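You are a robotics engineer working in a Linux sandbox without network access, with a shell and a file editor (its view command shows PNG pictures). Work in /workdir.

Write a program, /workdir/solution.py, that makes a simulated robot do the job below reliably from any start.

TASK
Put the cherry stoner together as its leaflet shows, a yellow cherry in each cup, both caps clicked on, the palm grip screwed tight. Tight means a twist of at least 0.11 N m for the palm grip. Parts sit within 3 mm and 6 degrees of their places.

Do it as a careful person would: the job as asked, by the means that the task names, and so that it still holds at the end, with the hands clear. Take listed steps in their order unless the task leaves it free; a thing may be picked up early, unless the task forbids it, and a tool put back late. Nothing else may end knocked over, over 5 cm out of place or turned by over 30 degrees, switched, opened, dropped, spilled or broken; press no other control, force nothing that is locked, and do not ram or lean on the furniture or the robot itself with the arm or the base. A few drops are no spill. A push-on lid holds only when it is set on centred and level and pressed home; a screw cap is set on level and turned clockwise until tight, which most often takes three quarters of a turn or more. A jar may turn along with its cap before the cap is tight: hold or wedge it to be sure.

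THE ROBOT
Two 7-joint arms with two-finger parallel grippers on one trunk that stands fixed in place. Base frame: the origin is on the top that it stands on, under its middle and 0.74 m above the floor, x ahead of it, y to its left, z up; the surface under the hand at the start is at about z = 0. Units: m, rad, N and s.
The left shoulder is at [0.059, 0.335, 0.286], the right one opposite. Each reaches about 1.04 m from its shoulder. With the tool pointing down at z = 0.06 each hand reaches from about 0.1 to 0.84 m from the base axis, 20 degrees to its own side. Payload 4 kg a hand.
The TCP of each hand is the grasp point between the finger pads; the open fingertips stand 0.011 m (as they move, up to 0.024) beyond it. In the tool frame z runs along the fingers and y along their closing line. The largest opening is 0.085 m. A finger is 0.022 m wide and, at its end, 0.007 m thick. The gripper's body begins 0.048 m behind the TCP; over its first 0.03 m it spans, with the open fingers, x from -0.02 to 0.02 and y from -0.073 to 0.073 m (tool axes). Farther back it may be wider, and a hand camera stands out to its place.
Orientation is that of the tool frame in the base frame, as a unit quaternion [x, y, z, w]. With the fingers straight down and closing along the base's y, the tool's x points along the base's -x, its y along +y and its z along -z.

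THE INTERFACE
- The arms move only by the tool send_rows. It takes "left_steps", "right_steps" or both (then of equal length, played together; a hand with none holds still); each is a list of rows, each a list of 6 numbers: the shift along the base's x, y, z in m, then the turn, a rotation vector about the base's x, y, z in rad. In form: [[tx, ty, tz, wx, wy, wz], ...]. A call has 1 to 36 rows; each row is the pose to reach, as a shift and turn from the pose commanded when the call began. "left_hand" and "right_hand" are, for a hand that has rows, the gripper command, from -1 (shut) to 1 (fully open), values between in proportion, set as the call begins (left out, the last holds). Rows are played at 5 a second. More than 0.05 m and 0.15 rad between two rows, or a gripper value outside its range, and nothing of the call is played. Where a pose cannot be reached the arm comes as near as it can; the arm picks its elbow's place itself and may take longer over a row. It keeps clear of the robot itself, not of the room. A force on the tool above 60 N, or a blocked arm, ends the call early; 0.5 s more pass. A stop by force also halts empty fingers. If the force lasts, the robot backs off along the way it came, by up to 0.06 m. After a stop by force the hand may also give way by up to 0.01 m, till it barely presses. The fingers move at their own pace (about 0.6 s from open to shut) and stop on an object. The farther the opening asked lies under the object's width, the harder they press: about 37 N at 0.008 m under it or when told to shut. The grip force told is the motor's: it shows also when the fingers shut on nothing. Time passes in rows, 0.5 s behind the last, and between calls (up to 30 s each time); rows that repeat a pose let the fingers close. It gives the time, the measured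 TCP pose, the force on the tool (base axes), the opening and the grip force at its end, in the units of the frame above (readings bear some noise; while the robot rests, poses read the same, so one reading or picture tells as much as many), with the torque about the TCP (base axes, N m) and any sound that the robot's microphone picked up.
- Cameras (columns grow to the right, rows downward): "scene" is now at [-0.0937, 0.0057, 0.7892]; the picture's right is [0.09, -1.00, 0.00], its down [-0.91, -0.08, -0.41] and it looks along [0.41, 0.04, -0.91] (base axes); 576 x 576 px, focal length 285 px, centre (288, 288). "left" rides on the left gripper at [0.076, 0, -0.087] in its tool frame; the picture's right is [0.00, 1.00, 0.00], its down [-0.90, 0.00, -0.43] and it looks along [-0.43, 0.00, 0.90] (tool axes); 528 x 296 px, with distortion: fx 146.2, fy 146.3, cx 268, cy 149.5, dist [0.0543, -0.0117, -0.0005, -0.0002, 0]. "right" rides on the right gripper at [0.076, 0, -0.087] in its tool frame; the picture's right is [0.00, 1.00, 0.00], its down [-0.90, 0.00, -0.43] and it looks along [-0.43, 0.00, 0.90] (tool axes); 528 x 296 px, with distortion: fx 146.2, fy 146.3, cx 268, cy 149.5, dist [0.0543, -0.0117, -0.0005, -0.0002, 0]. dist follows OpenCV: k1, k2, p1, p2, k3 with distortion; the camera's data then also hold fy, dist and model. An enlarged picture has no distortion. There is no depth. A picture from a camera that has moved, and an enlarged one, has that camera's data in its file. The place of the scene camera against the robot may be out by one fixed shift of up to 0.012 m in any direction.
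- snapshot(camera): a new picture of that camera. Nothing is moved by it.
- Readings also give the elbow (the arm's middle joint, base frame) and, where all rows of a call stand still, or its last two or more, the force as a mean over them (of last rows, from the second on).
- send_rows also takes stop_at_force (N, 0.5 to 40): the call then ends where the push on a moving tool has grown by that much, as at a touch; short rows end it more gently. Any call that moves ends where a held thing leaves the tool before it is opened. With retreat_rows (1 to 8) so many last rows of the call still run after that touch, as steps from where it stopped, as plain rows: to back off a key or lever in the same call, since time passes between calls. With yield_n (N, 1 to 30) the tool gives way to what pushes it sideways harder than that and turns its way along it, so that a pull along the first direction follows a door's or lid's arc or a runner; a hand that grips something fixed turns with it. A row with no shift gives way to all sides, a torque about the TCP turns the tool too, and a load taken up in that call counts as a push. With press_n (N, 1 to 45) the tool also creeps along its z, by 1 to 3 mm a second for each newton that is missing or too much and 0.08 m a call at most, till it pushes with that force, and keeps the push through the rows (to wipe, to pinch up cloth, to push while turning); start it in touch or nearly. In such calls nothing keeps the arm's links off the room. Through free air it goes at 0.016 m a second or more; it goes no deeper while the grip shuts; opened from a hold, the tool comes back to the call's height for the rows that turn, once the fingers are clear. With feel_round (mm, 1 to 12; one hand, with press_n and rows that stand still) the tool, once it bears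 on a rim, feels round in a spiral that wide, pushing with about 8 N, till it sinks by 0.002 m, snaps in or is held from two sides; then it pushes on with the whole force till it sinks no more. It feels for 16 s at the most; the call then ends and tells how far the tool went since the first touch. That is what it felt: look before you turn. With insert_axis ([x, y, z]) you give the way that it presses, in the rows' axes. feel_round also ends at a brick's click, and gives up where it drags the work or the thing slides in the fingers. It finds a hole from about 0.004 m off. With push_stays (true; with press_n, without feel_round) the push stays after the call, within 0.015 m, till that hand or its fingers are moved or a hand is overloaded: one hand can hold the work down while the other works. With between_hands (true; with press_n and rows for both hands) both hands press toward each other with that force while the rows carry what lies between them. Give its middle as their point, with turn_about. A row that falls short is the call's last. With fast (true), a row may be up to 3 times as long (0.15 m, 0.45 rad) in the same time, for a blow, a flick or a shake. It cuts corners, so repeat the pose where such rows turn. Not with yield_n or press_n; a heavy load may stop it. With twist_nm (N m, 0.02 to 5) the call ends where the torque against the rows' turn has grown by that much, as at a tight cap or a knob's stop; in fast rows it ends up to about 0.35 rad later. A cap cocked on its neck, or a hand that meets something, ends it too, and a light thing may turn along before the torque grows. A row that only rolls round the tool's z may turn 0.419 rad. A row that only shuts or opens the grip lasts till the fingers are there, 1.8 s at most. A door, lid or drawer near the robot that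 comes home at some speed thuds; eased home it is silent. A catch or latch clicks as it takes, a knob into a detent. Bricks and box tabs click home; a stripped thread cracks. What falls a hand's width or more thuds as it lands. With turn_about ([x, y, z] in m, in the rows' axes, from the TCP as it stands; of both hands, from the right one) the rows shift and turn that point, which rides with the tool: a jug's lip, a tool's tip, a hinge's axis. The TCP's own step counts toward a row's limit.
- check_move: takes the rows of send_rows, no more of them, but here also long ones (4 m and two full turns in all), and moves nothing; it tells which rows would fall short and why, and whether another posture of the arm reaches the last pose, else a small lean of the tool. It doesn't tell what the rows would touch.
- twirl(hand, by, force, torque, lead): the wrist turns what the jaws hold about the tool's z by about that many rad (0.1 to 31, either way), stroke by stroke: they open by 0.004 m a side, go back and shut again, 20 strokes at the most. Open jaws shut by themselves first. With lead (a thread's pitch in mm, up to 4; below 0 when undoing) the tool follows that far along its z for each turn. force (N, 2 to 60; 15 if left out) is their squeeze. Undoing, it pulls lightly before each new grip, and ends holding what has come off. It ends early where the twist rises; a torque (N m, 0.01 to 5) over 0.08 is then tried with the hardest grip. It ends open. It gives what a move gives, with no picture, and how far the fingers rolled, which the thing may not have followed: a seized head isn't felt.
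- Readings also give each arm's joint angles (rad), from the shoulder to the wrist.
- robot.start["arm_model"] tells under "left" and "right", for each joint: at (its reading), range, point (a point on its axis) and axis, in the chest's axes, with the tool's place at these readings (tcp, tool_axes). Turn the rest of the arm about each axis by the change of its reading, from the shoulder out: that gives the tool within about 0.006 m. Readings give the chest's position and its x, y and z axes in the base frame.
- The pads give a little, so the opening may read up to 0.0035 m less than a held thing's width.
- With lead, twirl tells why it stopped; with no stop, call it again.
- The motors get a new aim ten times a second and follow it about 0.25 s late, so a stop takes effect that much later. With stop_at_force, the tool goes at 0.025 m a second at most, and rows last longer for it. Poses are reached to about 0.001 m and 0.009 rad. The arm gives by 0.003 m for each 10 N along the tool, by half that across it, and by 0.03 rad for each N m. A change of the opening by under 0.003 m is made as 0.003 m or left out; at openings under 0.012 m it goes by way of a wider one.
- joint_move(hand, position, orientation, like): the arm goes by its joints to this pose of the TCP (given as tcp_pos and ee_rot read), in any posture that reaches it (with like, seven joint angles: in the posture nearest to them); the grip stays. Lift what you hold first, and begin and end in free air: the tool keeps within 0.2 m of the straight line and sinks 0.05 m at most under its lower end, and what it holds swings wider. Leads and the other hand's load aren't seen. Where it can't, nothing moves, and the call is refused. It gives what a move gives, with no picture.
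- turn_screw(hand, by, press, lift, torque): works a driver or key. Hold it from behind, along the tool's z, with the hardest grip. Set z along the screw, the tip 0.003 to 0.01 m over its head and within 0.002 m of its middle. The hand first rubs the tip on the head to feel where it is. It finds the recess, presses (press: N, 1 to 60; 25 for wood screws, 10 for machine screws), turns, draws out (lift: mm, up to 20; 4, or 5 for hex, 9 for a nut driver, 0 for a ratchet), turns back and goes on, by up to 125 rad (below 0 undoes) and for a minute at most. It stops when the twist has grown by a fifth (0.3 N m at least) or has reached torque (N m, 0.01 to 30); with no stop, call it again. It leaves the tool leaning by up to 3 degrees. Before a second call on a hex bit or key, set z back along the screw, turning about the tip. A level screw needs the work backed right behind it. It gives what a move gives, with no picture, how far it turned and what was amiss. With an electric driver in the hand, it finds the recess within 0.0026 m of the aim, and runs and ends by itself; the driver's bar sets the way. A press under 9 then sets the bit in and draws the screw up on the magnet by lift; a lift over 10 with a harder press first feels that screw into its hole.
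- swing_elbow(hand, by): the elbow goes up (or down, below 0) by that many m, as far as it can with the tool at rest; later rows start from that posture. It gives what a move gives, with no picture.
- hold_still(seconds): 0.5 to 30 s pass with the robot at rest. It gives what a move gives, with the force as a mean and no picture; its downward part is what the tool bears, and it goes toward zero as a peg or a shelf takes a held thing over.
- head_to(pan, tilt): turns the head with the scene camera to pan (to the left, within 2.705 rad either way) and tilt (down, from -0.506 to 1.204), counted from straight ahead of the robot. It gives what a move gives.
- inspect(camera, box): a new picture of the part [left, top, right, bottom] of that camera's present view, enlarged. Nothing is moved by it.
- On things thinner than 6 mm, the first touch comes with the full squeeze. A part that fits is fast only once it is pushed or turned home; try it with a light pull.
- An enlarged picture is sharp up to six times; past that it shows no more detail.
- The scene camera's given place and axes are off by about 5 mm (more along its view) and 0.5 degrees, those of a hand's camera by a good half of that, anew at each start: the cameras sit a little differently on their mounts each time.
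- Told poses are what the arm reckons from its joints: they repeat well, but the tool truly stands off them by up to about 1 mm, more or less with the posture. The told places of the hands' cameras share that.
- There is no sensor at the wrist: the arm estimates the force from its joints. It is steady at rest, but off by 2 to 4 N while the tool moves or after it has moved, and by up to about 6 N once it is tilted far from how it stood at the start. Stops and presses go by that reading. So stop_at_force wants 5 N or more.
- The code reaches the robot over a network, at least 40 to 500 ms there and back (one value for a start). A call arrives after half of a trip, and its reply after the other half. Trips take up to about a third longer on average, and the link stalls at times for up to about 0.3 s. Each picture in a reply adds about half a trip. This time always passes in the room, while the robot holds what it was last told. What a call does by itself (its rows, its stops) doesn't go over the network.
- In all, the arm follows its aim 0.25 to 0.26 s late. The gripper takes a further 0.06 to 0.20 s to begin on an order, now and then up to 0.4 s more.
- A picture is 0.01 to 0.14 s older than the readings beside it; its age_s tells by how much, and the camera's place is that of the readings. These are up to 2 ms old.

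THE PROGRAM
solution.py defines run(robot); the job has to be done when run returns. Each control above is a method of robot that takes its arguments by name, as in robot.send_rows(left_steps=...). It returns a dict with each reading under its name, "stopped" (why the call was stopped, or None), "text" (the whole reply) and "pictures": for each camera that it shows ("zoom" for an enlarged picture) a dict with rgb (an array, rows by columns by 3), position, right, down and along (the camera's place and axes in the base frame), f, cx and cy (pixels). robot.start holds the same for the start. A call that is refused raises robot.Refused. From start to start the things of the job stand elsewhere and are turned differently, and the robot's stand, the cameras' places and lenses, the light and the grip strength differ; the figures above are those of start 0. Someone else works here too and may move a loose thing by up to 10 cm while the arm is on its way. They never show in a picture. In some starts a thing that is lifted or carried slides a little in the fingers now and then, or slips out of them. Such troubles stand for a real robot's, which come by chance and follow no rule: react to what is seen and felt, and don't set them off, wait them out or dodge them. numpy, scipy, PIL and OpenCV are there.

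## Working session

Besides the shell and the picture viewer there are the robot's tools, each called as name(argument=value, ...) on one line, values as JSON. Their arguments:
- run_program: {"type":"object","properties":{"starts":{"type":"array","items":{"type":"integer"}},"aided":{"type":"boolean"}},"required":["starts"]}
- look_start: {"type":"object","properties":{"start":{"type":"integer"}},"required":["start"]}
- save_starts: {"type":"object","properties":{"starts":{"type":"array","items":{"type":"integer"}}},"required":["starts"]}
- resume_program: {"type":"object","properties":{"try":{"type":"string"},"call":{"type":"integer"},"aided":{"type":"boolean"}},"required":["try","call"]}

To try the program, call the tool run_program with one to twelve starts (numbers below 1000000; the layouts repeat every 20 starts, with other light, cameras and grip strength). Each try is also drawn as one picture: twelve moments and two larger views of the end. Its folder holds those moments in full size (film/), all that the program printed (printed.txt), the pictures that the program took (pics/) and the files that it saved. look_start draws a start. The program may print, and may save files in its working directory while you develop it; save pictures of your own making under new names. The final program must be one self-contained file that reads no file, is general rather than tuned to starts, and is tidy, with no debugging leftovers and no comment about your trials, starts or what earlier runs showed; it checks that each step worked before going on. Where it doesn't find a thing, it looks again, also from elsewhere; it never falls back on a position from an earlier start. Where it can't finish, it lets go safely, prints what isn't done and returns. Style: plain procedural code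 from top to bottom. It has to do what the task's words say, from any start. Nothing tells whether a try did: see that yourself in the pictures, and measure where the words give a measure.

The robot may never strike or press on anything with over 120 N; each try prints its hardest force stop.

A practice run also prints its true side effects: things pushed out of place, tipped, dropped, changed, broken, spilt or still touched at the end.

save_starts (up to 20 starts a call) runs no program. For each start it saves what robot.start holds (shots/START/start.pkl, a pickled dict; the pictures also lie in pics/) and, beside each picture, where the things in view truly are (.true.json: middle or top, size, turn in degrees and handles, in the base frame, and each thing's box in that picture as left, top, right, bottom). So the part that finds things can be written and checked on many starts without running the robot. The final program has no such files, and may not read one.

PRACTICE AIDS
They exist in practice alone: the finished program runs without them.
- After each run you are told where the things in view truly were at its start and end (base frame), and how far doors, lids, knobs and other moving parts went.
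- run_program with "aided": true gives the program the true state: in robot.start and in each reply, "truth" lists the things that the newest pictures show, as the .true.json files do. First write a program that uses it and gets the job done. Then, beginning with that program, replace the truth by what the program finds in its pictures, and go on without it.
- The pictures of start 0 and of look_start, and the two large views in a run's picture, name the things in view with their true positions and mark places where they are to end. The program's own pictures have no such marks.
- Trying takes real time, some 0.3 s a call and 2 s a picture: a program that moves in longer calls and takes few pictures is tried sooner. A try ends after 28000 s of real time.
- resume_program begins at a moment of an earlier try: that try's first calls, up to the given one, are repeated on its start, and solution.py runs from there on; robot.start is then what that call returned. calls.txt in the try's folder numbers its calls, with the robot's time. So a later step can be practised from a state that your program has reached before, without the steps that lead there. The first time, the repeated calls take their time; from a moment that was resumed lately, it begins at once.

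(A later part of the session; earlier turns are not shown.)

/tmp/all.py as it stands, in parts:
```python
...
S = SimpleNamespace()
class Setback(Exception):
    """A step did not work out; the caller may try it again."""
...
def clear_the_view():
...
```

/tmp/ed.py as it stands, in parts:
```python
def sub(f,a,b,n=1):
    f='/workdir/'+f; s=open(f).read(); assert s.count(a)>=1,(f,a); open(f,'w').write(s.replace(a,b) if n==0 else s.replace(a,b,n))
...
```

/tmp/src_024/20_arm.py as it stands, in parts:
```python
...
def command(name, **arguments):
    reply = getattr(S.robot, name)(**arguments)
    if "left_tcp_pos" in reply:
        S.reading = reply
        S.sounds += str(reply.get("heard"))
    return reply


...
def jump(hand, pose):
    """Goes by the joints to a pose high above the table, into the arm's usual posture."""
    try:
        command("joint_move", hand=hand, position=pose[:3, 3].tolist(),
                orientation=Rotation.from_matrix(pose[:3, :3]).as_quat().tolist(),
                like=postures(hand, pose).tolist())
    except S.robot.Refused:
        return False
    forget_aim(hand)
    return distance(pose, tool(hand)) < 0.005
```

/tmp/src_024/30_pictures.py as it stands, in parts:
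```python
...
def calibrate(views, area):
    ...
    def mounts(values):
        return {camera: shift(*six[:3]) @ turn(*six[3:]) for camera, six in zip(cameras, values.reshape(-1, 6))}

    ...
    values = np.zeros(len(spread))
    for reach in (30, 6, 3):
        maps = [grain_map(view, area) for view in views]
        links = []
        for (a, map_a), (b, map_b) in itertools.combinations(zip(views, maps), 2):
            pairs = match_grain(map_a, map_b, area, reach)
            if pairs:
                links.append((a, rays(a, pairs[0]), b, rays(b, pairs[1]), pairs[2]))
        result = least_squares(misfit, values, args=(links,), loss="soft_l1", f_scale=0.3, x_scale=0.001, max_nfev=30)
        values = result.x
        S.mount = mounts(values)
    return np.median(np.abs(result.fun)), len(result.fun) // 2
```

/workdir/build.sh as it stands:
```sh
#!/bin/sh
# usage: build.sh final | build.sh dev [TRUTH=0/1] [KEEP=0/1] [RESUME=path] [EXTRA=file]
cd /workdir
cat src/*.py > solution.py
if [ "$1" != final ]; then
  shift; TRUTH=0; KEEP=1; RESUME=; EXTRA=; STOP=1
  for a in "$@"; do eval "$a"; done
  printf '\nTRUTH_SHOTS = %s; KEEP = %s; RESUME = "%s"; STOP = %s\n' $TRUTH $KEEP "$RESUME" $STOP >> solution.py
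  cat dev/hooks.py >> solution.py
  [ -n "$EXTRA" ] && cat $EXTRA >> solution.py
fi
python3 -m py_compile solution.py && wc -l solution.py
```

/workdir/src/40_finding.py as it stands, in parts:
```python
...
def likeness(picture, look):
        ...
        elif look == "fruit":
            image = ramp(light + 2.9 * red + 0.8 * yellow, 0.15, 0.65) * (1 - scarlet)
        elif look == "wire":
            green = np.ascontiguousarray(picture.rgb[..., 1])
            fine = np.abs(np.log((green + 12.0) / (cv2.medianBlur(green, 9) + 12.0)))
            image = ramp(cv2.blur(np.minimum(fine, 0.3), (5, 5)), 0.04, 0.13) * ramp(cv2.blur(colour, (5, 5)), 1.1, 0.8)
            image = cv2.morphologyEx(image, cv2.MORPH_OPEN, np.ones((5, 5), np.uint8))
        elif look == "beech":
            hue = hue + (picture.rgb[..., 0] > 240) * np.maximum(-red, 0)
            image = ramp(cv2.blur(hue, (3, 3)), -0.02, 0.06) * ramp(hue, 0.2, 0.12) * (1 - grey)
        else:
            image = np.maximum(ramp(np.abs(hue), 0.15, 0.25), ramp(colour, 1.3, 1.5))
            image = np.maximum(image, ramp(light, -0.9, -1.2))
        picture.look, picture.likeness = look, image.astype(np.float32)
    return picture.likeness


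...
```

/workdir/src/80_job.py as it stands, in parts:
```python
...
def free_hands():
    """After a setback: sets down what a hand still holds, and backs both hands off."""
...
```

```bash
cd /workdir && cat src/70_handling.py src/80_job.py; cat dev/hooks.py
```

```text
# ---------------------------------------------------------------- handling

TOUCH = 8.0
TIGHT = 0.3

# Where a part is tried when it does not go in: mm along it and across it, and degrees of turn.
NUDGES = [(0, 0, 0), (0, 1.7, 0), (0, -1.7, 0), (0, 0, 0), (1.7, 0, 0), (-1.7, 0, 0), (0, 0, 0.7), (0, 0, -0.7),
          (2, 2, 0), (-2, -2, 0), (2, -2, 0), (-2, 2, 0)]


def creep(hand, *stops, force=TOUCH):
    """Moves slowly and stops at a touch; tells whether the hand arrived."""
    return move(hand, *stops, stop_at_force=force)


def feel(hand, goal):
    """Moves very slowly and stops at a light touch."""
    count = int(distance(S.aim[hand], goal) / 0.0015) + 1
    play({hand: glide(hand, S.aim[hand], goal, fine=count)}, stop_at_force=6.0)


def travel(hand, goal, gap):
    """Brings a hand over the table to a pose; the other hand makes way first, unless it holds something."""
    other, load = OTHER[hand], S.load[hand]
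    if S.busy_hand == other and not S.load[other]:
        go_home(other)
    S.busy_hand = hand
    points = obstacles(but=load and load.thing)
    if S.load[other]:
        points = np.vstack([points, gripper_skin(tool(other), opening(other))])
    stops = route(hand, S.aim[hand], goal, gap, points, load and (load.thing.kind, load.hold))
    if stops is None:
        raise Setback("there is no clear way for the hand")
    poses = trace(hand, [S.aim[hand], stops[0]]) + stops[:1] * 2 + trace(hand, stops) + stops[-1:]
    arrived = play({hand: poses}, gap=None if load else gap)
    if not arrived and not S.reading["stopped"]:
        arrived = jump(hand, stops[-1])
    if arrived and distance(goal, stops[-1]) > 0.001:
        arrived = creep(hand, goal)
    if load:
        check_grip(hand)
    if not arrived:
        raise Setback("the hand did not get through")


def go_home(hand):
    travel(hand, home(hand), 0.085)
    S.busy_hand = None


def examine(part):
    """Looks at a stubby part from close by and from all sides, to be sure of how it rests."""
    centre = middle(part)
    hand = min(HANDS, key=lambda hand: awkwardness(hand, tool_pose(centre, SIDE[hand] * 2.0)))
    pictures = []
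    for yaw in (-0.8, 0.7, 2.2, 3.7):
        with suppress(Setback):
            travel(hand, tool_pose(centre + 0.19 * UP, SIDE[hand] * yaw) @ shift(x=0.07), 0.085)
            pictures += close_ups(part.kind, part.pose, [hand])
    if len(pictures) > 1:
        others = [thing for thing in S.things if thing is not part]
        for found in search(part.kind, 1, pictures, grid(centre - 0.04, centre[:2] + 0.04, 0.002), others):
            part.seen, part.pose = found.seen, found.pose


def squeezed_gap(kind, width):
    """The opening asked for when gripping; a cherry is only squeezed a little."""
    return width - 0.005 if kind == "cherry" else 0.0


def has_something(hand):
    load = S.load[hand]
    return load is not None and opening(hand) > squeezed_gap(load.thing.kind, load.width) + 0.0008


def gripped(hand):
    return has_something(hand) and abs(opening(hand) - S.load[hand].width + 0.0015) < 0.004


def check_grip(hand):
    if not gripped(hand):
        raise Setback(f"the {S.load[hand].thing.kind} has slipped")


def cramped(thing):
    return thing.seen is CRAMPED.get(thing.kind)


def reach_for(plan, spread=ON_THE_TABLE):
    """Brings the open fingers round a thing, making sure on the way that it is still there."""
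    hand, thing = plan.hand, plan.thing
    S.last_try = hand, thing.pose @ plan.grasp
    travel(hand, backed_off(thing.pose @ plan.grasp, HOVER), plan.way.gap)
    confirm(thing, close_ups(thing.kind, thing.pose, [hand]), spread)
    pick = thing.pose @ plan.grasp
    if not creep(hand, backed_off(pick, HOVER - 0.01), pick):
        raise Setback(f"the fingers met something on their way to the {thing.kind}")
    if not cramped(thing):
        confirm(copy.copy(thing), close_ups(thing.kind, thing.pose, [hand]), spread)


def grip(plan):
    """Shuts the fingers, which centre the thing between them; they open again if they have missed it."""
    hand, thing, way = plan.hand, plan.thing, plan.way
    miss = (inverse(tool(hand)) @ thing.pose @ plan.grasp)[:3, 3] * [1, 0, 1]
    set_gap(hand, squeezed_gap(thing.kind, way.width))
    width = max(opening(hand), 0.8 * way.width) if cramped(thing) else way.width
    S.load[hand] = SimpleNamespace(thing=thing, hold=shift(*miss) @ way.hold, width=width)
    if not gripped(hand):
        let_go(hand)
        raise Setback(f"the fingers have missed the {thing.kind}")
    if thing.kind not in LONG:
        with suppress(Setback):
            S.load[hand].hold = measure_hold(hand, [hand], (0.002, 0.001, 0.0005, 0, 0, 0))


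def take(plan):
    reach_for(plan)
    grip(plan)
    pick = S.aim[plan.hand]
    arrived = creep(plan.hand, raised(pick, 0.025), raised(backed_off(pick, HOVER - 0.025), 0.025), force=15)
    check_grip(plan.hand)
    if not arrived:
        raise Setback(f"the {plan.thing.kind} did not come up")


def take_over(plan):
    """One hand offers a lying part in the air, and the other one takes it upright."""
    giver, thing = plan.offer.hand, plan.thing
    take(plan.offer)
    travel(giver, plan.offer.place, plan.offer.way.width)
    look_at_load(giver)
    offered = copy.copy(plan)
    offered.thing = resting_as(UPRIGHT[thing.kind], thing.pose)
    reach_for(offered, IN_THE_AIR)
    grip(offered)
    S.load[plan.hand].thing, thing.seen = thing, offered.thing.seen
    let_go(giver)
    go_home(giver)


def measure_hold(hand, cameras, spread):
    """The held thing's pose in the tool frame, as the cameras show it; the spread's z is along the plumb line."""
    load, frame = S.load[hand], tool(hand)
    kind, expected = load.thing.kind, frame @ load.hold
    seen = UPRIGHT[kind] if expected[2, 2] > 0.9 else load.thing.seen
    plumb = frame @ shift(z=0.015) @ turn(y=np.arctan2(-frame[2, 0], -frame[2, 2]))
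    pictures = close_ups(kind, expected, cameras)
    pose, match = max((fit(seen, expected, pictures, plumb, spread, wide + (0.002, 0.002))
                       for wide in ((0.002,), (0.008, 0.006, 0.004, 0.003))), key=lambda result: result[1])
    if match < 0.25:
        raise Setback(f"the {kind} cannot be made out in the fingers")
    return inverse(frame) @ pose


def look_at_load(hand, touched=False):
    """Tells whether the held thing has slid in the fingers, or a long one swung after a touch, and notes how."""
    check_grip(hand)
    load = S.load[hand]
    kind, hold = load.thing.kind, load.hold
    if kind != "cherry":
        sideways, swing = 0.002 * (not load.thing.seen.upright), 0.05 * (touched and kind in LONG)
        hold = measure_hold(hand, [hand, "scene"], (sideways, 0.0005, 0.004, 0, swing, 0))
        hold[1, 3] = load.hold[1, 3]
    slid = displacement(kind, hold, load.hold) > 0.0035
    if slid:
        load.hold = hold
    load.thing.pose = tool(hand) @ load.hold
    return slid


def let_go(hand):
    load = S.load[hand]
    set_gap(hand, max(opening(hand), load.width + 0.009))
    S.load[hand] = None
    if not creep(hand, backed_off(S.aim[hand], HOVER)):
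        raise Setback(f"the fingers did not come free of the {load.thing.kind}")


def set_down(hand, place, seen):
    """Leaves the held thing on the table, with the tool at this pose, to rest as in the sight."""
    load = S.load[hand]
    S.last_try = hand, place
    travel(hand, raised(place, HOVER), load.width)
    if creep(hand, raised(place, 0.009)):
        feel(hand, place)
    elif tool(hand)[2, 3] > place[2, 3] + 0.02:
        S.blocked = np.vstack([S.blocked, apply(place @ load.hold, SKINS[load.thing.kind])])
        creep(hand, raised(place, HOVER))
        raise Setback(f"there is no room for the {load.thing.kind}")
    frame = place @ load.hold @ inverse(seen.rest)
    load.thing.seen = seen
    load.thing.pose = flat_pose(*frame[:2, 3], 0.01 * (seen is UPRIGHT["bar"]), yaw_of(frame)) @ seen.rest
    let_go(hand)


def height_over(hand, seat):
    return (tool(hand) @ S.load[hand].hold)[2, 3] - seat[2, 3]


def holding_over(hand, seat, height):
    """The tool's pose that holds its load so high above a seat."""
    return raised(seat, height) @ inverse(S.load[hand].hold)


def goes_in(hand, step, seat):
    """Feels for the way into a seat and follows it; what slides down the posts has to be well on them, and level."""
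    on_posts = step.entry > 0.02
    feel(hand, holding_over(hand, seat, max(step.entry - 0.01, step.rest)))
    if height_over(hand, seat) > step.entry - (0.008 if on_posts else 0.0025):
        return False
    if on_posts and step.kind in LONG and look_at_load(hand, touched=True):
        return False
    if height_over(hand, seat) > step.rest + 0.001:
        creep(hand, holding_over(hand, seat, step.rest), force=step.force)
    return height_over(hand, seat) < max(step.rest, 0) + 0.008


def back_out(hand, seat, height):
    """Lifts the held part off a seat and levels it on the way; it is let go if it is stuck."""
    for _ in range(4):
        look_at_load(hand, touched=True)
        if creep(hand, holding_over(hand, seat, height), force=12):
            return
    let_go(hand)
    raise Setback("a part is stuck")


def insert(hand, step, spin, base):
    """Brings the held part down into its seat, spun about the vertical as given."""
    seat = base @ step.seat @ spin
    hover = max(step.entry + 0.025, 0.16 - seat[2, 3] if step.kind == "tray" else 0.05)
    clear = step.entry + 0.009
    S.last_try = hand, holding_over(hand, seat, 0)
    travel(hand, holding_over(hand, seat, hover), S.load[hand].width)
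    look_at_load(hand)
    if step.kind in LONG:
        sight_base("scene")
    else:
        base = sight_base(hand)
    for tries, (x, y, yaw) in enumerate(NUDGES):
        seat = base @ step.seat @ spin @ flat_pose(x / 1000, y / 1000, 0, np.radians(yaw))
        if not creep(hand, holding_over(hand, seat, clear + 0.004), holding_over(hand, seat, clear)):
            raise Setback(f"the {step.kind} met something above its seat")
        if look_at_load(hand, touched=tries > 0):
            creep(hand, holding_over(hand, seat, clear))
        if goes_in(hand, step, seat):
            return
        back_out(hand, seat, clear + 0.004)
    raise Setback(f"the {step.kind} does not go into its seat")


def screw_down(hand):
    """Turns the palm grip until the twist rises, and once more to be sure; tells whether it is tight."""
    for _ in range(6):
        reply = command("twirl", hand=hand, by=16, torque=TIGHT, lead=1.0)
        forget_aim(hand)
        S.rolled += reply["fingers rolled"]
        if reply["stopped"] and reply["fingers rolled"] < 0.3:
            return S.rolled > 15
    return False


def mount(plan, step):
    """Takes a part and puts it in its seat; the hand sights the base first if the part would hide it."""
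    hand, thing = plan.hand, plan.thing
    spin = turn(z=yaw_of(inverse(S.base.pose) @ plan.place @ plan.way.hold))
    base, S.rolled = S.base.pose, 0.0
    if step.kind in LONG:
        S.last_try = hand, plan.place
        travel(hand, raised(plan.place, 0.16 - step.seat[2, 3]), plan.way.gap)
        base = sight_base(hand)
    if plan.offer:
        take_over(plan)
    else:
        take(plan)
    S.sounds = ""
    insert(hand, step, spin, base)
    tight = step.kind == "palm grip" and screw_down(hand)
    thing.seen, thing.pose = UPRIGHT[thing.kind], S.base.pose @ step.seat
    let_go(hand)
    thing.fast = tight or step.kind == "cap" and "snap" in S.sounds
    if not thing.fast and not in_place(thing, close_ups(thing.kind, thing.pose, [hand, "scene"])):
        raise Setback(f"the {thing.kind} is not in its seat")
    count_as_mounted(thing, step)


def fasten(thing):
    """Screws the palm grip further, or pushes on a cap with the shut fingertips until it snaps or stands firm."""
    plan = best_plan([thing], thing.pose @ spins(thing.seen), straight=True)
    if not plan:
        raise Setback(f"the {thing.kind} cannot be reached")
    hand = plan.hand
    if thing.kind == "palm grip":
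        reach_for(plan)
        grip(plan)
        thing.fast = screw_down(hand)
        let_go(hand)
    else:
        pose = thing.pose @ plan.grasp
        pose[:3, 3] = apply(thing.pose, [0, 0, 0.02 + tip_depth(0)])
        S.last_try = hand, pose
        travel(hand, raised(pose, 0.05), 0.0)
        sight_base(hand)
        S.sounds = ""
        firm = not creep(hand, raised(pose, -0.012), force=25) and -0.004 < tool(hand)[2, 3] - pose[2, 3] < 0.002
        creep(hand, raised(pose, 0.05))
        thing.fast = firm or "snap" in S.sounds
    if not thing.fast:
        raise Setback(f"the {thing.kind} is not fast")


# ---------------------------------------------------------------- the job

def in_the_way(kind, pose, part):
    """The loose things that a long part would meet on its way up from a pose."""
    if kind not in LONG:
        return []
    path = [raised(pose, height) for height in (0.004, 0.012, 0.02, 0.03, 0.045)]
    return [thing for thing in loose() if thing is not part
            and clearance(SOLIDS[kind], path, apply(thing.pose, SKINS[thing.kind])) < 0.0005]


def move_to_free_spot(options, step):
    """Moves a thing as the first feasible pair of thing and sight says; tells whether there was one."""
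    for thing, seen in options:
        plan = thing.moves < 3 and plan_moving(thing, seen, step)
        if plan:
            thing.moves += 1
            take(plan)
            set_down(plan.hand, plan.place, seen)
            confirm(thing, close_ups(thing.kind, thing.pose, [plan.hand, "scene"]))
            return True
    return False


def work_on(step):
    """Mounts a part, or else moves one thing that hinders that, or stands the part up."""
    parts, S.last_kind = loose(step.kind), step.kind
    if not parts:
        raise Setback(f"no {step.kind} can be found")
    seat = S.base.pose @ step.seat
    hindrances = in_the_way(step.kind, parts[0].pose, parts[0]) + in_the_way(step.kind, seat, parts[0])
    if move_to_free_spot([(thing, thing.seen) for thing in hindrances], step):
        return
    ready = [part for part in parts if not overturned(part)]
    plan = ready and plan_mounting(ready, step)
    if plan:
        mount(plan, step)
        return
    options = [(part, righted(part.seen)) for part in parts if overturned(part)]
    if move_to_free_spot(options + [(part, part.seen) for part in parts], step):
        return
    outline = np.vstack([apply(part.pose, SKINS[part.kind]) for part in parts])
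    neighbours = [thing for thing in loose() if thing.kind != step.kind
                  and clearance(SOLIDS[thing.kind], [thing.pose], outline, enough=0.03) < 0.03]
    if move_to_free_spot([(thing, thing.seen) for thing in neighbours], step):
        return
    lying = [part for part in parts if part.kind in CRAMPED and part.seen is LYING[part.kind]]
    for part in lying:
        part.seen = CRAMPED[part.kind]
    move_to_free_spot([(part, LYING[part.kind]) for part in lying], step)
    raise Setback(f"the {step.kind} could not be reached where it lay")


def not_fast():
    return [thing for thing in S.things if thing.step and not thing.fast]


def put_away(hand):
    """Sets the held thing down on a free spot or, failing that, on whatever is under it."""
    load = S.load[hand]
    seen = load.thing.seen
    for _ in range(3):
        spots = free_spots(load.thing, seen)[:60]
        if not spots or not has_something(hand):
            break
        poses, prices = with_spins(seen, spots, seen.rest)
        place, _ = cheapest_pose(hand, poses @ inverse(load.hold), prices, load.width + 0.009,
                                 obstacles(but=load.thing), 8.0)
        with suppress(Setback):
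            if place is not None:
                set_down(hand, place, seen)
    if has_something(hand):
        creep(hand, raised(S.aim[hand], -lowest(SOLIDS[load.thing.kind], S.aim[hand] @ load.hold)))


def free_hands():
    """After a setback: sets down what a hand still holds, and backs both hands off."""
    for hand in HANDS:
        if has_something(hand):
            put_away(hand)
        if S.load[hand]:
            with suppress(Setback):
                let_go(hand)
        elif tool(hand)[2, 3] < 0.2:
            creep(hand, backed_off(S.aim[hand], 0.05))


def begin(robot):
    S.robot, S.reading, S.lens = robot, robot.start, robot.start["pictures"]
    S.mount = {camera: np.eye(4) for camera in S.lens}
    S.wood = {camera: np.array([4.9, 0.27, 0.55]) for camera in S.lens}
    S.reading_offset = dict.fromkeys(HANDS, np.zeros((2, 3)))
    S.aim, S.aim_count, S.load = {}, {}, dict.fromkeys(HANDS)
    S.shunned = {hand: [] for hand in HANDS}
    S.things, S.base_yaw, S.calibrated, S.sounds = [], np.pi / 2, False, ""
    S.blocked = NO_POINTS
    S.base = S.busy_hand = S.last_try = S.last_kind = None
    for hand in HANDS:
        forget_aim(hand)


def run(robot):
    begin(robot)
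    for _ in range(14):
        try:
            S.last_try = None
            survey()
            if S.last_kind in FASTENED:
                for part in loose(S.last_kind):
                    examine(part)
            while not_fast() or open_steps():
                if not_fast():
                    fasten(not_fast()[0])
                else:
                    work_on(open_steps()[0])
            break
        except Setback as setback:
            print(f"Setback: {setback}.")
            if S.last_try:
                S.shunned[S.last_try[0]].append(S.last_try[1])
            free_hands()
    clear_the_view()
    undone = [thing.kind for thing in not_fast()] + [step.kind for step in open_steps()]
    if undone:
        print("Not done:", ", ".join(undone))


# ================================================================ dev hooks
import builtins, pickle, time, traceback, functools, os
np.set_printoptions(precision=4, suppress=True, linewidth=200)
LOG = open('log.txt', 'w')
D = SimpleNamespace(n=0, pics=0, last=None, aided=False)
def log(*a):
    builtins.print('[%d %.0f]' % (D.n, S.reading.get('clock', 0)), *a, file=LOG, flush=True)
def mm(p): return np.round(np.asarray(p) * 1000, 1).tolist()
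def six(M): return mm(M[:3, 3]) + np.round(np.degrees(Rotation.from_matrix(M[:3, :3]).as_rotvec()), 1).tolist()
def swivel(hand):
    m = np.array([1, SIDE[hand], 1]); T = tool(hand)
    span = (T[:3, 3] - WRIST_TO_TCP * T[:3, 2]) * m - SHOULDER; a = unit(span); o = unit(np.cross(UP, a))
    e = np.array(S.reading[hand + '_elbow']) * m - SHOULDER
    return np.arctan2(e @ o, e @ np.cross(a, o))
def print(*a):
    log('PRINT', *a); builtins.print(*a)
NAMES = {'stone tray': 'tray', 'cup plate': 'plate', 'yellow cherry': 'cherry', 'return spring': 'spring', 'punch bar': 'bar', 'post cap': 'cap', 'palm grip': 'palm grip', 'stoner base': 'base'}
def truth(kind, pose, cams=('scene',)):
    if not (D.aided and TRUTH_SHOTS): return ''
    c = apply(pose, boxes_round([np.vstack(SOLIDS[kind])])[0][0])
    for cam in cams:
        L = [t for t in _command('snapshot', camera=cam).get('truth', []) if NAMES.get(t['name']) == kind]; D.n += 1
        if L:
            t = min(L, key=lambda t: np.linalg.norm(c - t['centre']))
            if np.linalg.norm(c - t['centre']) < 0.05:
                return 'TRUE-belief %s tilt %s dyaw %.1f' % (mm(np.array(t['centre']) - c), t['tilt'], (t['yaw'] - np.degrees(yaw_of(pose)) + 90) % 180 - 90)
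    return 'no truth'
_command = command
def command(name, **k):
    r = _command(name, **k); D.n += 1
    if name == 'inspect': D.pics += 1
    elif name == 'send_rows':
        for h in HANDS:
            if h + '_steps' in k:
                extra = {q: v for q, v in k.items() if not q.endswith('_steps') and not q.startswith(OTHER[h])}
                odd = {q: v for q, v in r.items() if not q.startswith(('left_', 'right_', 'chest', 'head', 'left joints', 'right joints')) and q not in ('text', 'truth', 'pictures', 'clock') and v}
                odd = {q[:40]: (v[:12] + '..' + v[v.find(':'):][:32] if q == 'stopped' else str(v)[:80]) for q, v in odd.items()}
                log('   rows', h, len(k[h + '_steps']), ' '.join('%s=%s' % (q.replace('stop_at_force', 'stop').replace(h + '_', ''), round(v, 2) if isinstance(v, float) else v) for q, v in extra.items()), '->', mm(tool(h)[:3, 3]), 'gap %.1f' % (1000 * opening(h)), 'F', np.round(r[h + '_contact_force'], 1).tolist(), ('sw %.2f' % swivel(h)) if not -0.1 < swivel(h) < 0.7 else '', odd or '')
    elif name != 'snapshot':
        log('   ', name, {q: v for q, v in k.items() if not q.endswith('_steps')}, {q: v for q, v in r.items() if not q.startswith(('left_', 'right_', 'chest', 'head', 'left joints', 'right joints')) and q not in ('text', 'truth', 'pictures', 'clock') and v})
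    return r
_fit = fit
def fit(seen, pose, pictures, *a, **k):
    out = _fit(seen, pose, pictures, *a, **k)
    if D.last and D.last[5] is pictures and D.last[1] is pose and D.last[3] >= out[1]: return out
    D.last = (seen.kind, pose, out[0], out[1], len(pictures), pictures, seen); return out
def fit_text():
    kind, a, b, match, n, pictures, seen = D.last; c = SOLIDS[kind][0].mean(0)
    if KEEP:
        pickle.dump(dict(kind=kind, seen=[k for k, x in enumerate(SIGHTS) if x.kind == kind and abs(x.rest[2, 2] - seen.rest[2, 2]) < 0.01][0], before=a, after=b, match=match, mount=S.mount, tools={h: tool(h) for h in HANDS},
                         pictures=[dict(camera=p.camera, rgb=cv2.imencode('.png', p.rgb)[1], told=p.told, f=p.f, centre=p.centre, clear=np.packbits(p.clear), wood=p.wood) for p in pictures]), open('fit%04d.pkl' % D.n, 'wb'))
    return '%s match %.2f moved %s turned %s (%d pics to #%d)' % (kind, match, mm(apply(b, c) - apply(a, c)), np.round(np.degrees(rotation_between(a, b)), 1).tolist(), n, D.pics)
def wrap(name, before=None, after=None):
    inner = globals().get(name)
    if inner is None: return
    def outer(*a, **k):
        if before: before(*a, **k)
        t = time.process_time()
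        try:
            out = inner(*a, **k)
        except Setback as e:
            if after and D.last and name in FITTERS: log(' ', name, 'FAILED', fit_text())
            raise
        D.dt = time.process_time() - t
        if after: after(out, *a, **k)
        return out
    globals()[name] = outer
FITTERS = ('confirm', 'look_at_load', 'in_place', 'grip')
def clear_last(*a, **k): D.last = None
wrap('confirm', clear_last, lambda out, thing, *a, **k: log('  confirm', fit_text()))
wrap('in_place', clear_last, lambda out, thing, *a, **k: log('  in_place', out, fit_text()))
wrap('look_at_load', clear_last, lambda out, hand, *a, **k: log('  load', 'SLID' if out else '', fit_text() if D.last else 'cherry match', truth(S.load[hand].thing.kind, S.load[hand].thing.pose, (hand, 'scene'))))
wrap('grip', clear_last, lambda out, plan: D.last and log('  grip', fit_text()))
wrap('calibrate', None, lambda out, *a: log('calibrate', out, '%.1fs' % D.dt))
wrap('align_readings', None, lambda out, hand, *a: log('offset', hand, mm(S.reading_offset[hand])))
wrap('take_stock', None, lambda out, *a: log('stock missing', [k for k in PARTS if shortfall(k)], 'mounted', sum(bool(t.step) for t in S.things), '%.1fs' % D.dt, 'clutter', len(S.clutter), [(t.kind, [int(v) for v in mm(t.pose[:3, 3])], round(float(getattr(t, 'merit', 0)), 2)) for t in S.things if not t.step]))
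wrap('take', lambda p: log(' plan', p.thing.kind, p.hand, 'cost %.2f' % p.cost, p.way.style, 'gap', mm(p.way.gap), 'from', mm(p.thing.pose[:3, 3]), 'to', mm(p.place[:3, 3])))
wrap('take_over', lambda p: log(' HANDOVER', p.hand, 'cost %.2f' % p.cost, p.way.style))
wrap('examine', lambda t: log(' EXAMINE', t.kind, six(t.pose)), lambda o, t: log('   examined', six(t.pose), truth(t.kind, t.pose, HANDS + ('scene',))))
wrap('fasten', lambda t: (save_state(), log('FASTEN', t.kind)))
wrap('feel', lambda h, g: log('  feel to', mm(g[:3, 3])))
if 0: wrap('best_plan', None, lambda p, things, *a, **k: log(' plan', things[0].kind, '%.1fs' % D.dt, p and (p.hand, 'cost %.2f' % p.cost, p.way.style, 'gap', mm(p.way.gap), 'from', mm(p.thing.pose[:3, 3]), 'to', mm(p.target[:3, 3]))))
def save_state(*a):
    st = {k: v for k, v in vars(S).items() if k not in ('robot', 'reading', 'lens')}
    st['lens'] = {c: {q: (np.zeros(np.shape(v), np.uint8) if q == 'rgb' else v) for q, v in L.items()} for c, L in S.lens.items()}
    st['lens'] = {c: dict(L, rgb=np.broadcast_to(0, L['rgb'].shape).shape) for c, L in st['lens'].items()}
    pickle.dump((st, STEPS, SIGHTS), open('state%04d.pkl' % D.n, 'wb'))
wrap('work_on', lambda step: (save_state(), log('WORK', step.kind, mm(step.seat[:3, 3]))))
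class Stop(BaseException): pass
def _stop(*a, **k):
    D.setbacks = getattr(D, 'setbacks', 0) + 1
    if D.setbacks >= STOP: raise Stop()
wrap('free_hands', _stop)
_run = run
def run(robot):
    D.aided = 'truth' in robot.start
    global begin, survey
    if RESUME:
        st, steps, sights = pickle.load(open(RESUME, 'rb')); D.n = int(RESUME[-8:-4])
        for L in st['lens'].values(): L['rgb'] = np.zeros(L['rgb'], np.uint8)
        ident = lambda L, x: [k for k, y in enumerate(L) if y is x][0]
        for t in st['things']:
            t.moves = 0
            if t.step: t.step = STEPS[ident(steps, t.step)]
            if hasattr(t, 'seen'): t.seen = [x for x in SIGHTS if x.kind == t.kind and np.abs(x.rest - t.seen.rest).max() < 0.01][0]
        real_survey = survey
        def begin(robot):
            S.sounds = ''; S.blocked = NO_POINTS; S.reading_offset = dict.fromkeys(HANDS, np.zeros((2, 3))); vars(S).update(st); S.robot, S.reading = robot, robot.start
            if globals().get('RESURVEY'): D.n = RESURVEY; S.last_kind = open_steps()[0].kind; S.busy_hand = None; [forget_aim(h) for h in HANDS]
        def survey(*a, **k):
            global survey
            survey = real_survey
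            if globals().get('RESURVEY'): survey()
    try:
        (globals().get('experiment') or _run)(robot)
    except Stop: log('STOP')
    except Exception:
        log(traceback.format_exc()); builtins.print('CRASH', traceback.format_exc()[-600:])
    if D.aided or 1:
        try: log('FINAL', [(NAMES[t['name']], t['centre'], t['tilt']) for t in _command('snapshot', camera='scene').get('truth', []) if t['name'] in NAMES])
        except Exception: pass
    log('END cpu %.0f' % time.process_time(), 'pics', D.pics)
```

```bash
cd /workdir && cp -r src /tmp/src_033 && cat /tmp/ed.py && python3 - <<'E'
exec(open('/tmp/ed.py').read())
sub('src/30_pictures.py','''        result = least_squares(misfit, values, args=(links,), loss="soft_l1", f_scale=0.3, x_scale=0.001, max_nfev=30)
        values = result.x
        S.mount = mounts(values)
    return np.median(np.abs(result.fun)), len(result.fun) // 2
''','''        values = least_squares(misfit, values, args=(links,), loss="soft_l1", f_scale=0.3, x_scale=0.001, max_nfev=30).x
        S.mount = mounts(values)
''')
sub('src/20_arm.py','''    reply = getattr(S.robot, name)(**arguments)
''','''    try:
        reply = getattr(S.robot, name)(**arguments)
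    except S.robot.Refused as refusal:
        raise Setback(f"the robot refused a call ({refusal})") from refusal
''')
sub('src/20_arm.py','''    except S.robot.Refused:
        return False
''','''    except Setback:
        return False
''')
sub('src/40_finding.py','''            hue = hue + (picture.rgb[..., 0] > 240) * np.maximum(-red, 0)
''','''            overexposed = picture.rgb[..., 0] > 240
            hue = hue + overexposed * np.maximum(-red, 0)
''')
sub('src/80_job.py','''            free_hands()
    clear_the_view()
''','''            with suppress(Setback):
                free_hands()
    with suppress(Setback):
        clear_the_view()
''')
open('src/50_planning.py','a').write('\n\n')
E
for f in src/*.py; do echo $f; tail -c 30 $f | od -c | tail -3 | head -2; done; python3 -m pyflakes --version; python3 -m pycodestyle --version
```

```text
def sub(f,a,b,n=1):
    f='/workdir/'+f; s=open(f).read(); assert s.count(a)>=1,(f,a); open(f,'w').write(s.replace(a,b) if n==0 else s.replace(a,b,n))
def between(f,a,b,new):
    f='/workdir/'+f; s=open(f).read(); i=s.index(a); j=s.index(b,i) if b else len(s); open(f,'w').write(s[:i]+new+s[j:])
src/10_head.py
0000000   =   -   1   ,       k   e   e   p   d   i   m   s   =   T   r
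0000020   u   e   )   ,       1   e   -   1   2   )  \n  \n  \n
src/20_arm.py
0000000   e   (   p   o   s   e   ,       t   o   o   l   (   h   a   n
0000020   d   )   )       <       0   .   0   0   5  \n  \n  \n
src/25_shapes.py
0000000   ,       l   i   m   b   (   e   l   b   o   w   ,       w   r
0000020   i   s   t   ,       0   .   0   6   )   ]  \n  \n  \n
src/27_parts.py
0000000       g   r   i   p   "   ,       0   ,       1   2   2   ,    
0000020   1   2   ,       3   ,       6   )   ]   )  \n  \n  \n
src/30_pictures.py
0000000               S   .   m   o   u   n   t       =       m   o   u
0000020   n   t   s   (   v   a   l   u   e   s   )  \n  \n  \n
src/40_finding.py
0000000       *       5       *       a   r   e   a   .   s   t   e   p
0000020       +       a   r   e   a   .   l   o   w  \n  \n  \n
src/50_planning.py
0000000   s   e   _   p   o   s   e   (   t   h   i   n   g   .   s   e
0000020   e   n   ,       s   e   e   n   )   )   )  \n  \n  \n
src/60_looking.py
0000000   (   p   o   s   e   ,       t   h   i   n   g   .   p   o   s
0000020   e   )       <       0   .   0   0   4   5  \n  \n  \n
src/70_handling.py
0000000       {   t   h   i   n   g   .   k   i   n   d   }       i   s
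0000020       n   o   t       f   a   s   t   "   )  \n  \n  \n
src/80_job.py
0000000   o   t       d   o   n   e   :   "   ,       "   ,       "   .
0000020   j   o   i   n   (   u   n   d   o   n   e   )   )  \n
python3.13: No module named pyflakes
python3.13: No module named pycodestyle
```

```bash
cd /workdir && ./build.sh dev TRUTH=0 STOP=9 && cat dev/res.py
```

```text
1920 solution.py
# result summary: python3 dev/res.py RUNPREFIX
import re,sys,glob,ast,numpy as np
Z={'tray':[.029],'plate':[.049],'cherry':[.062,.063],'spring':[.082],'bar':[.107],'cap':[.133],'palm grip':[.139]}
for f in sorted(glob.glob('/workdir/runs/'+sys.argv[1]+'*/log.txt')):
    L=open(f).read().split('\n'); fin=[l for l in L if 'FINAL' in l]
    bad=[]
    if fin:
        T=ast.literal_eval(fin[0][fin[0].index('FINAL')+6:])
        bad=[(k,np.round(np.array(c)*1000).astype(int).tolist(),t) for k,c,t in T if k in Z and (min(abs(c[2]-z) for z in Z[k])>0.0009 or (t>4 and k!='cherry'))]
    sb=[re.sub(r'\[(\d+) \d+\] PRINT (Setback: )?(the )?',r'\1:',l) for l in L if 'PRINT' in l]
    print(f.split('/')[-2],'BAD %s'%bad if bad else 'ok',sb,'CRASH' if any('Traceback' in l for l in L) else '')
```

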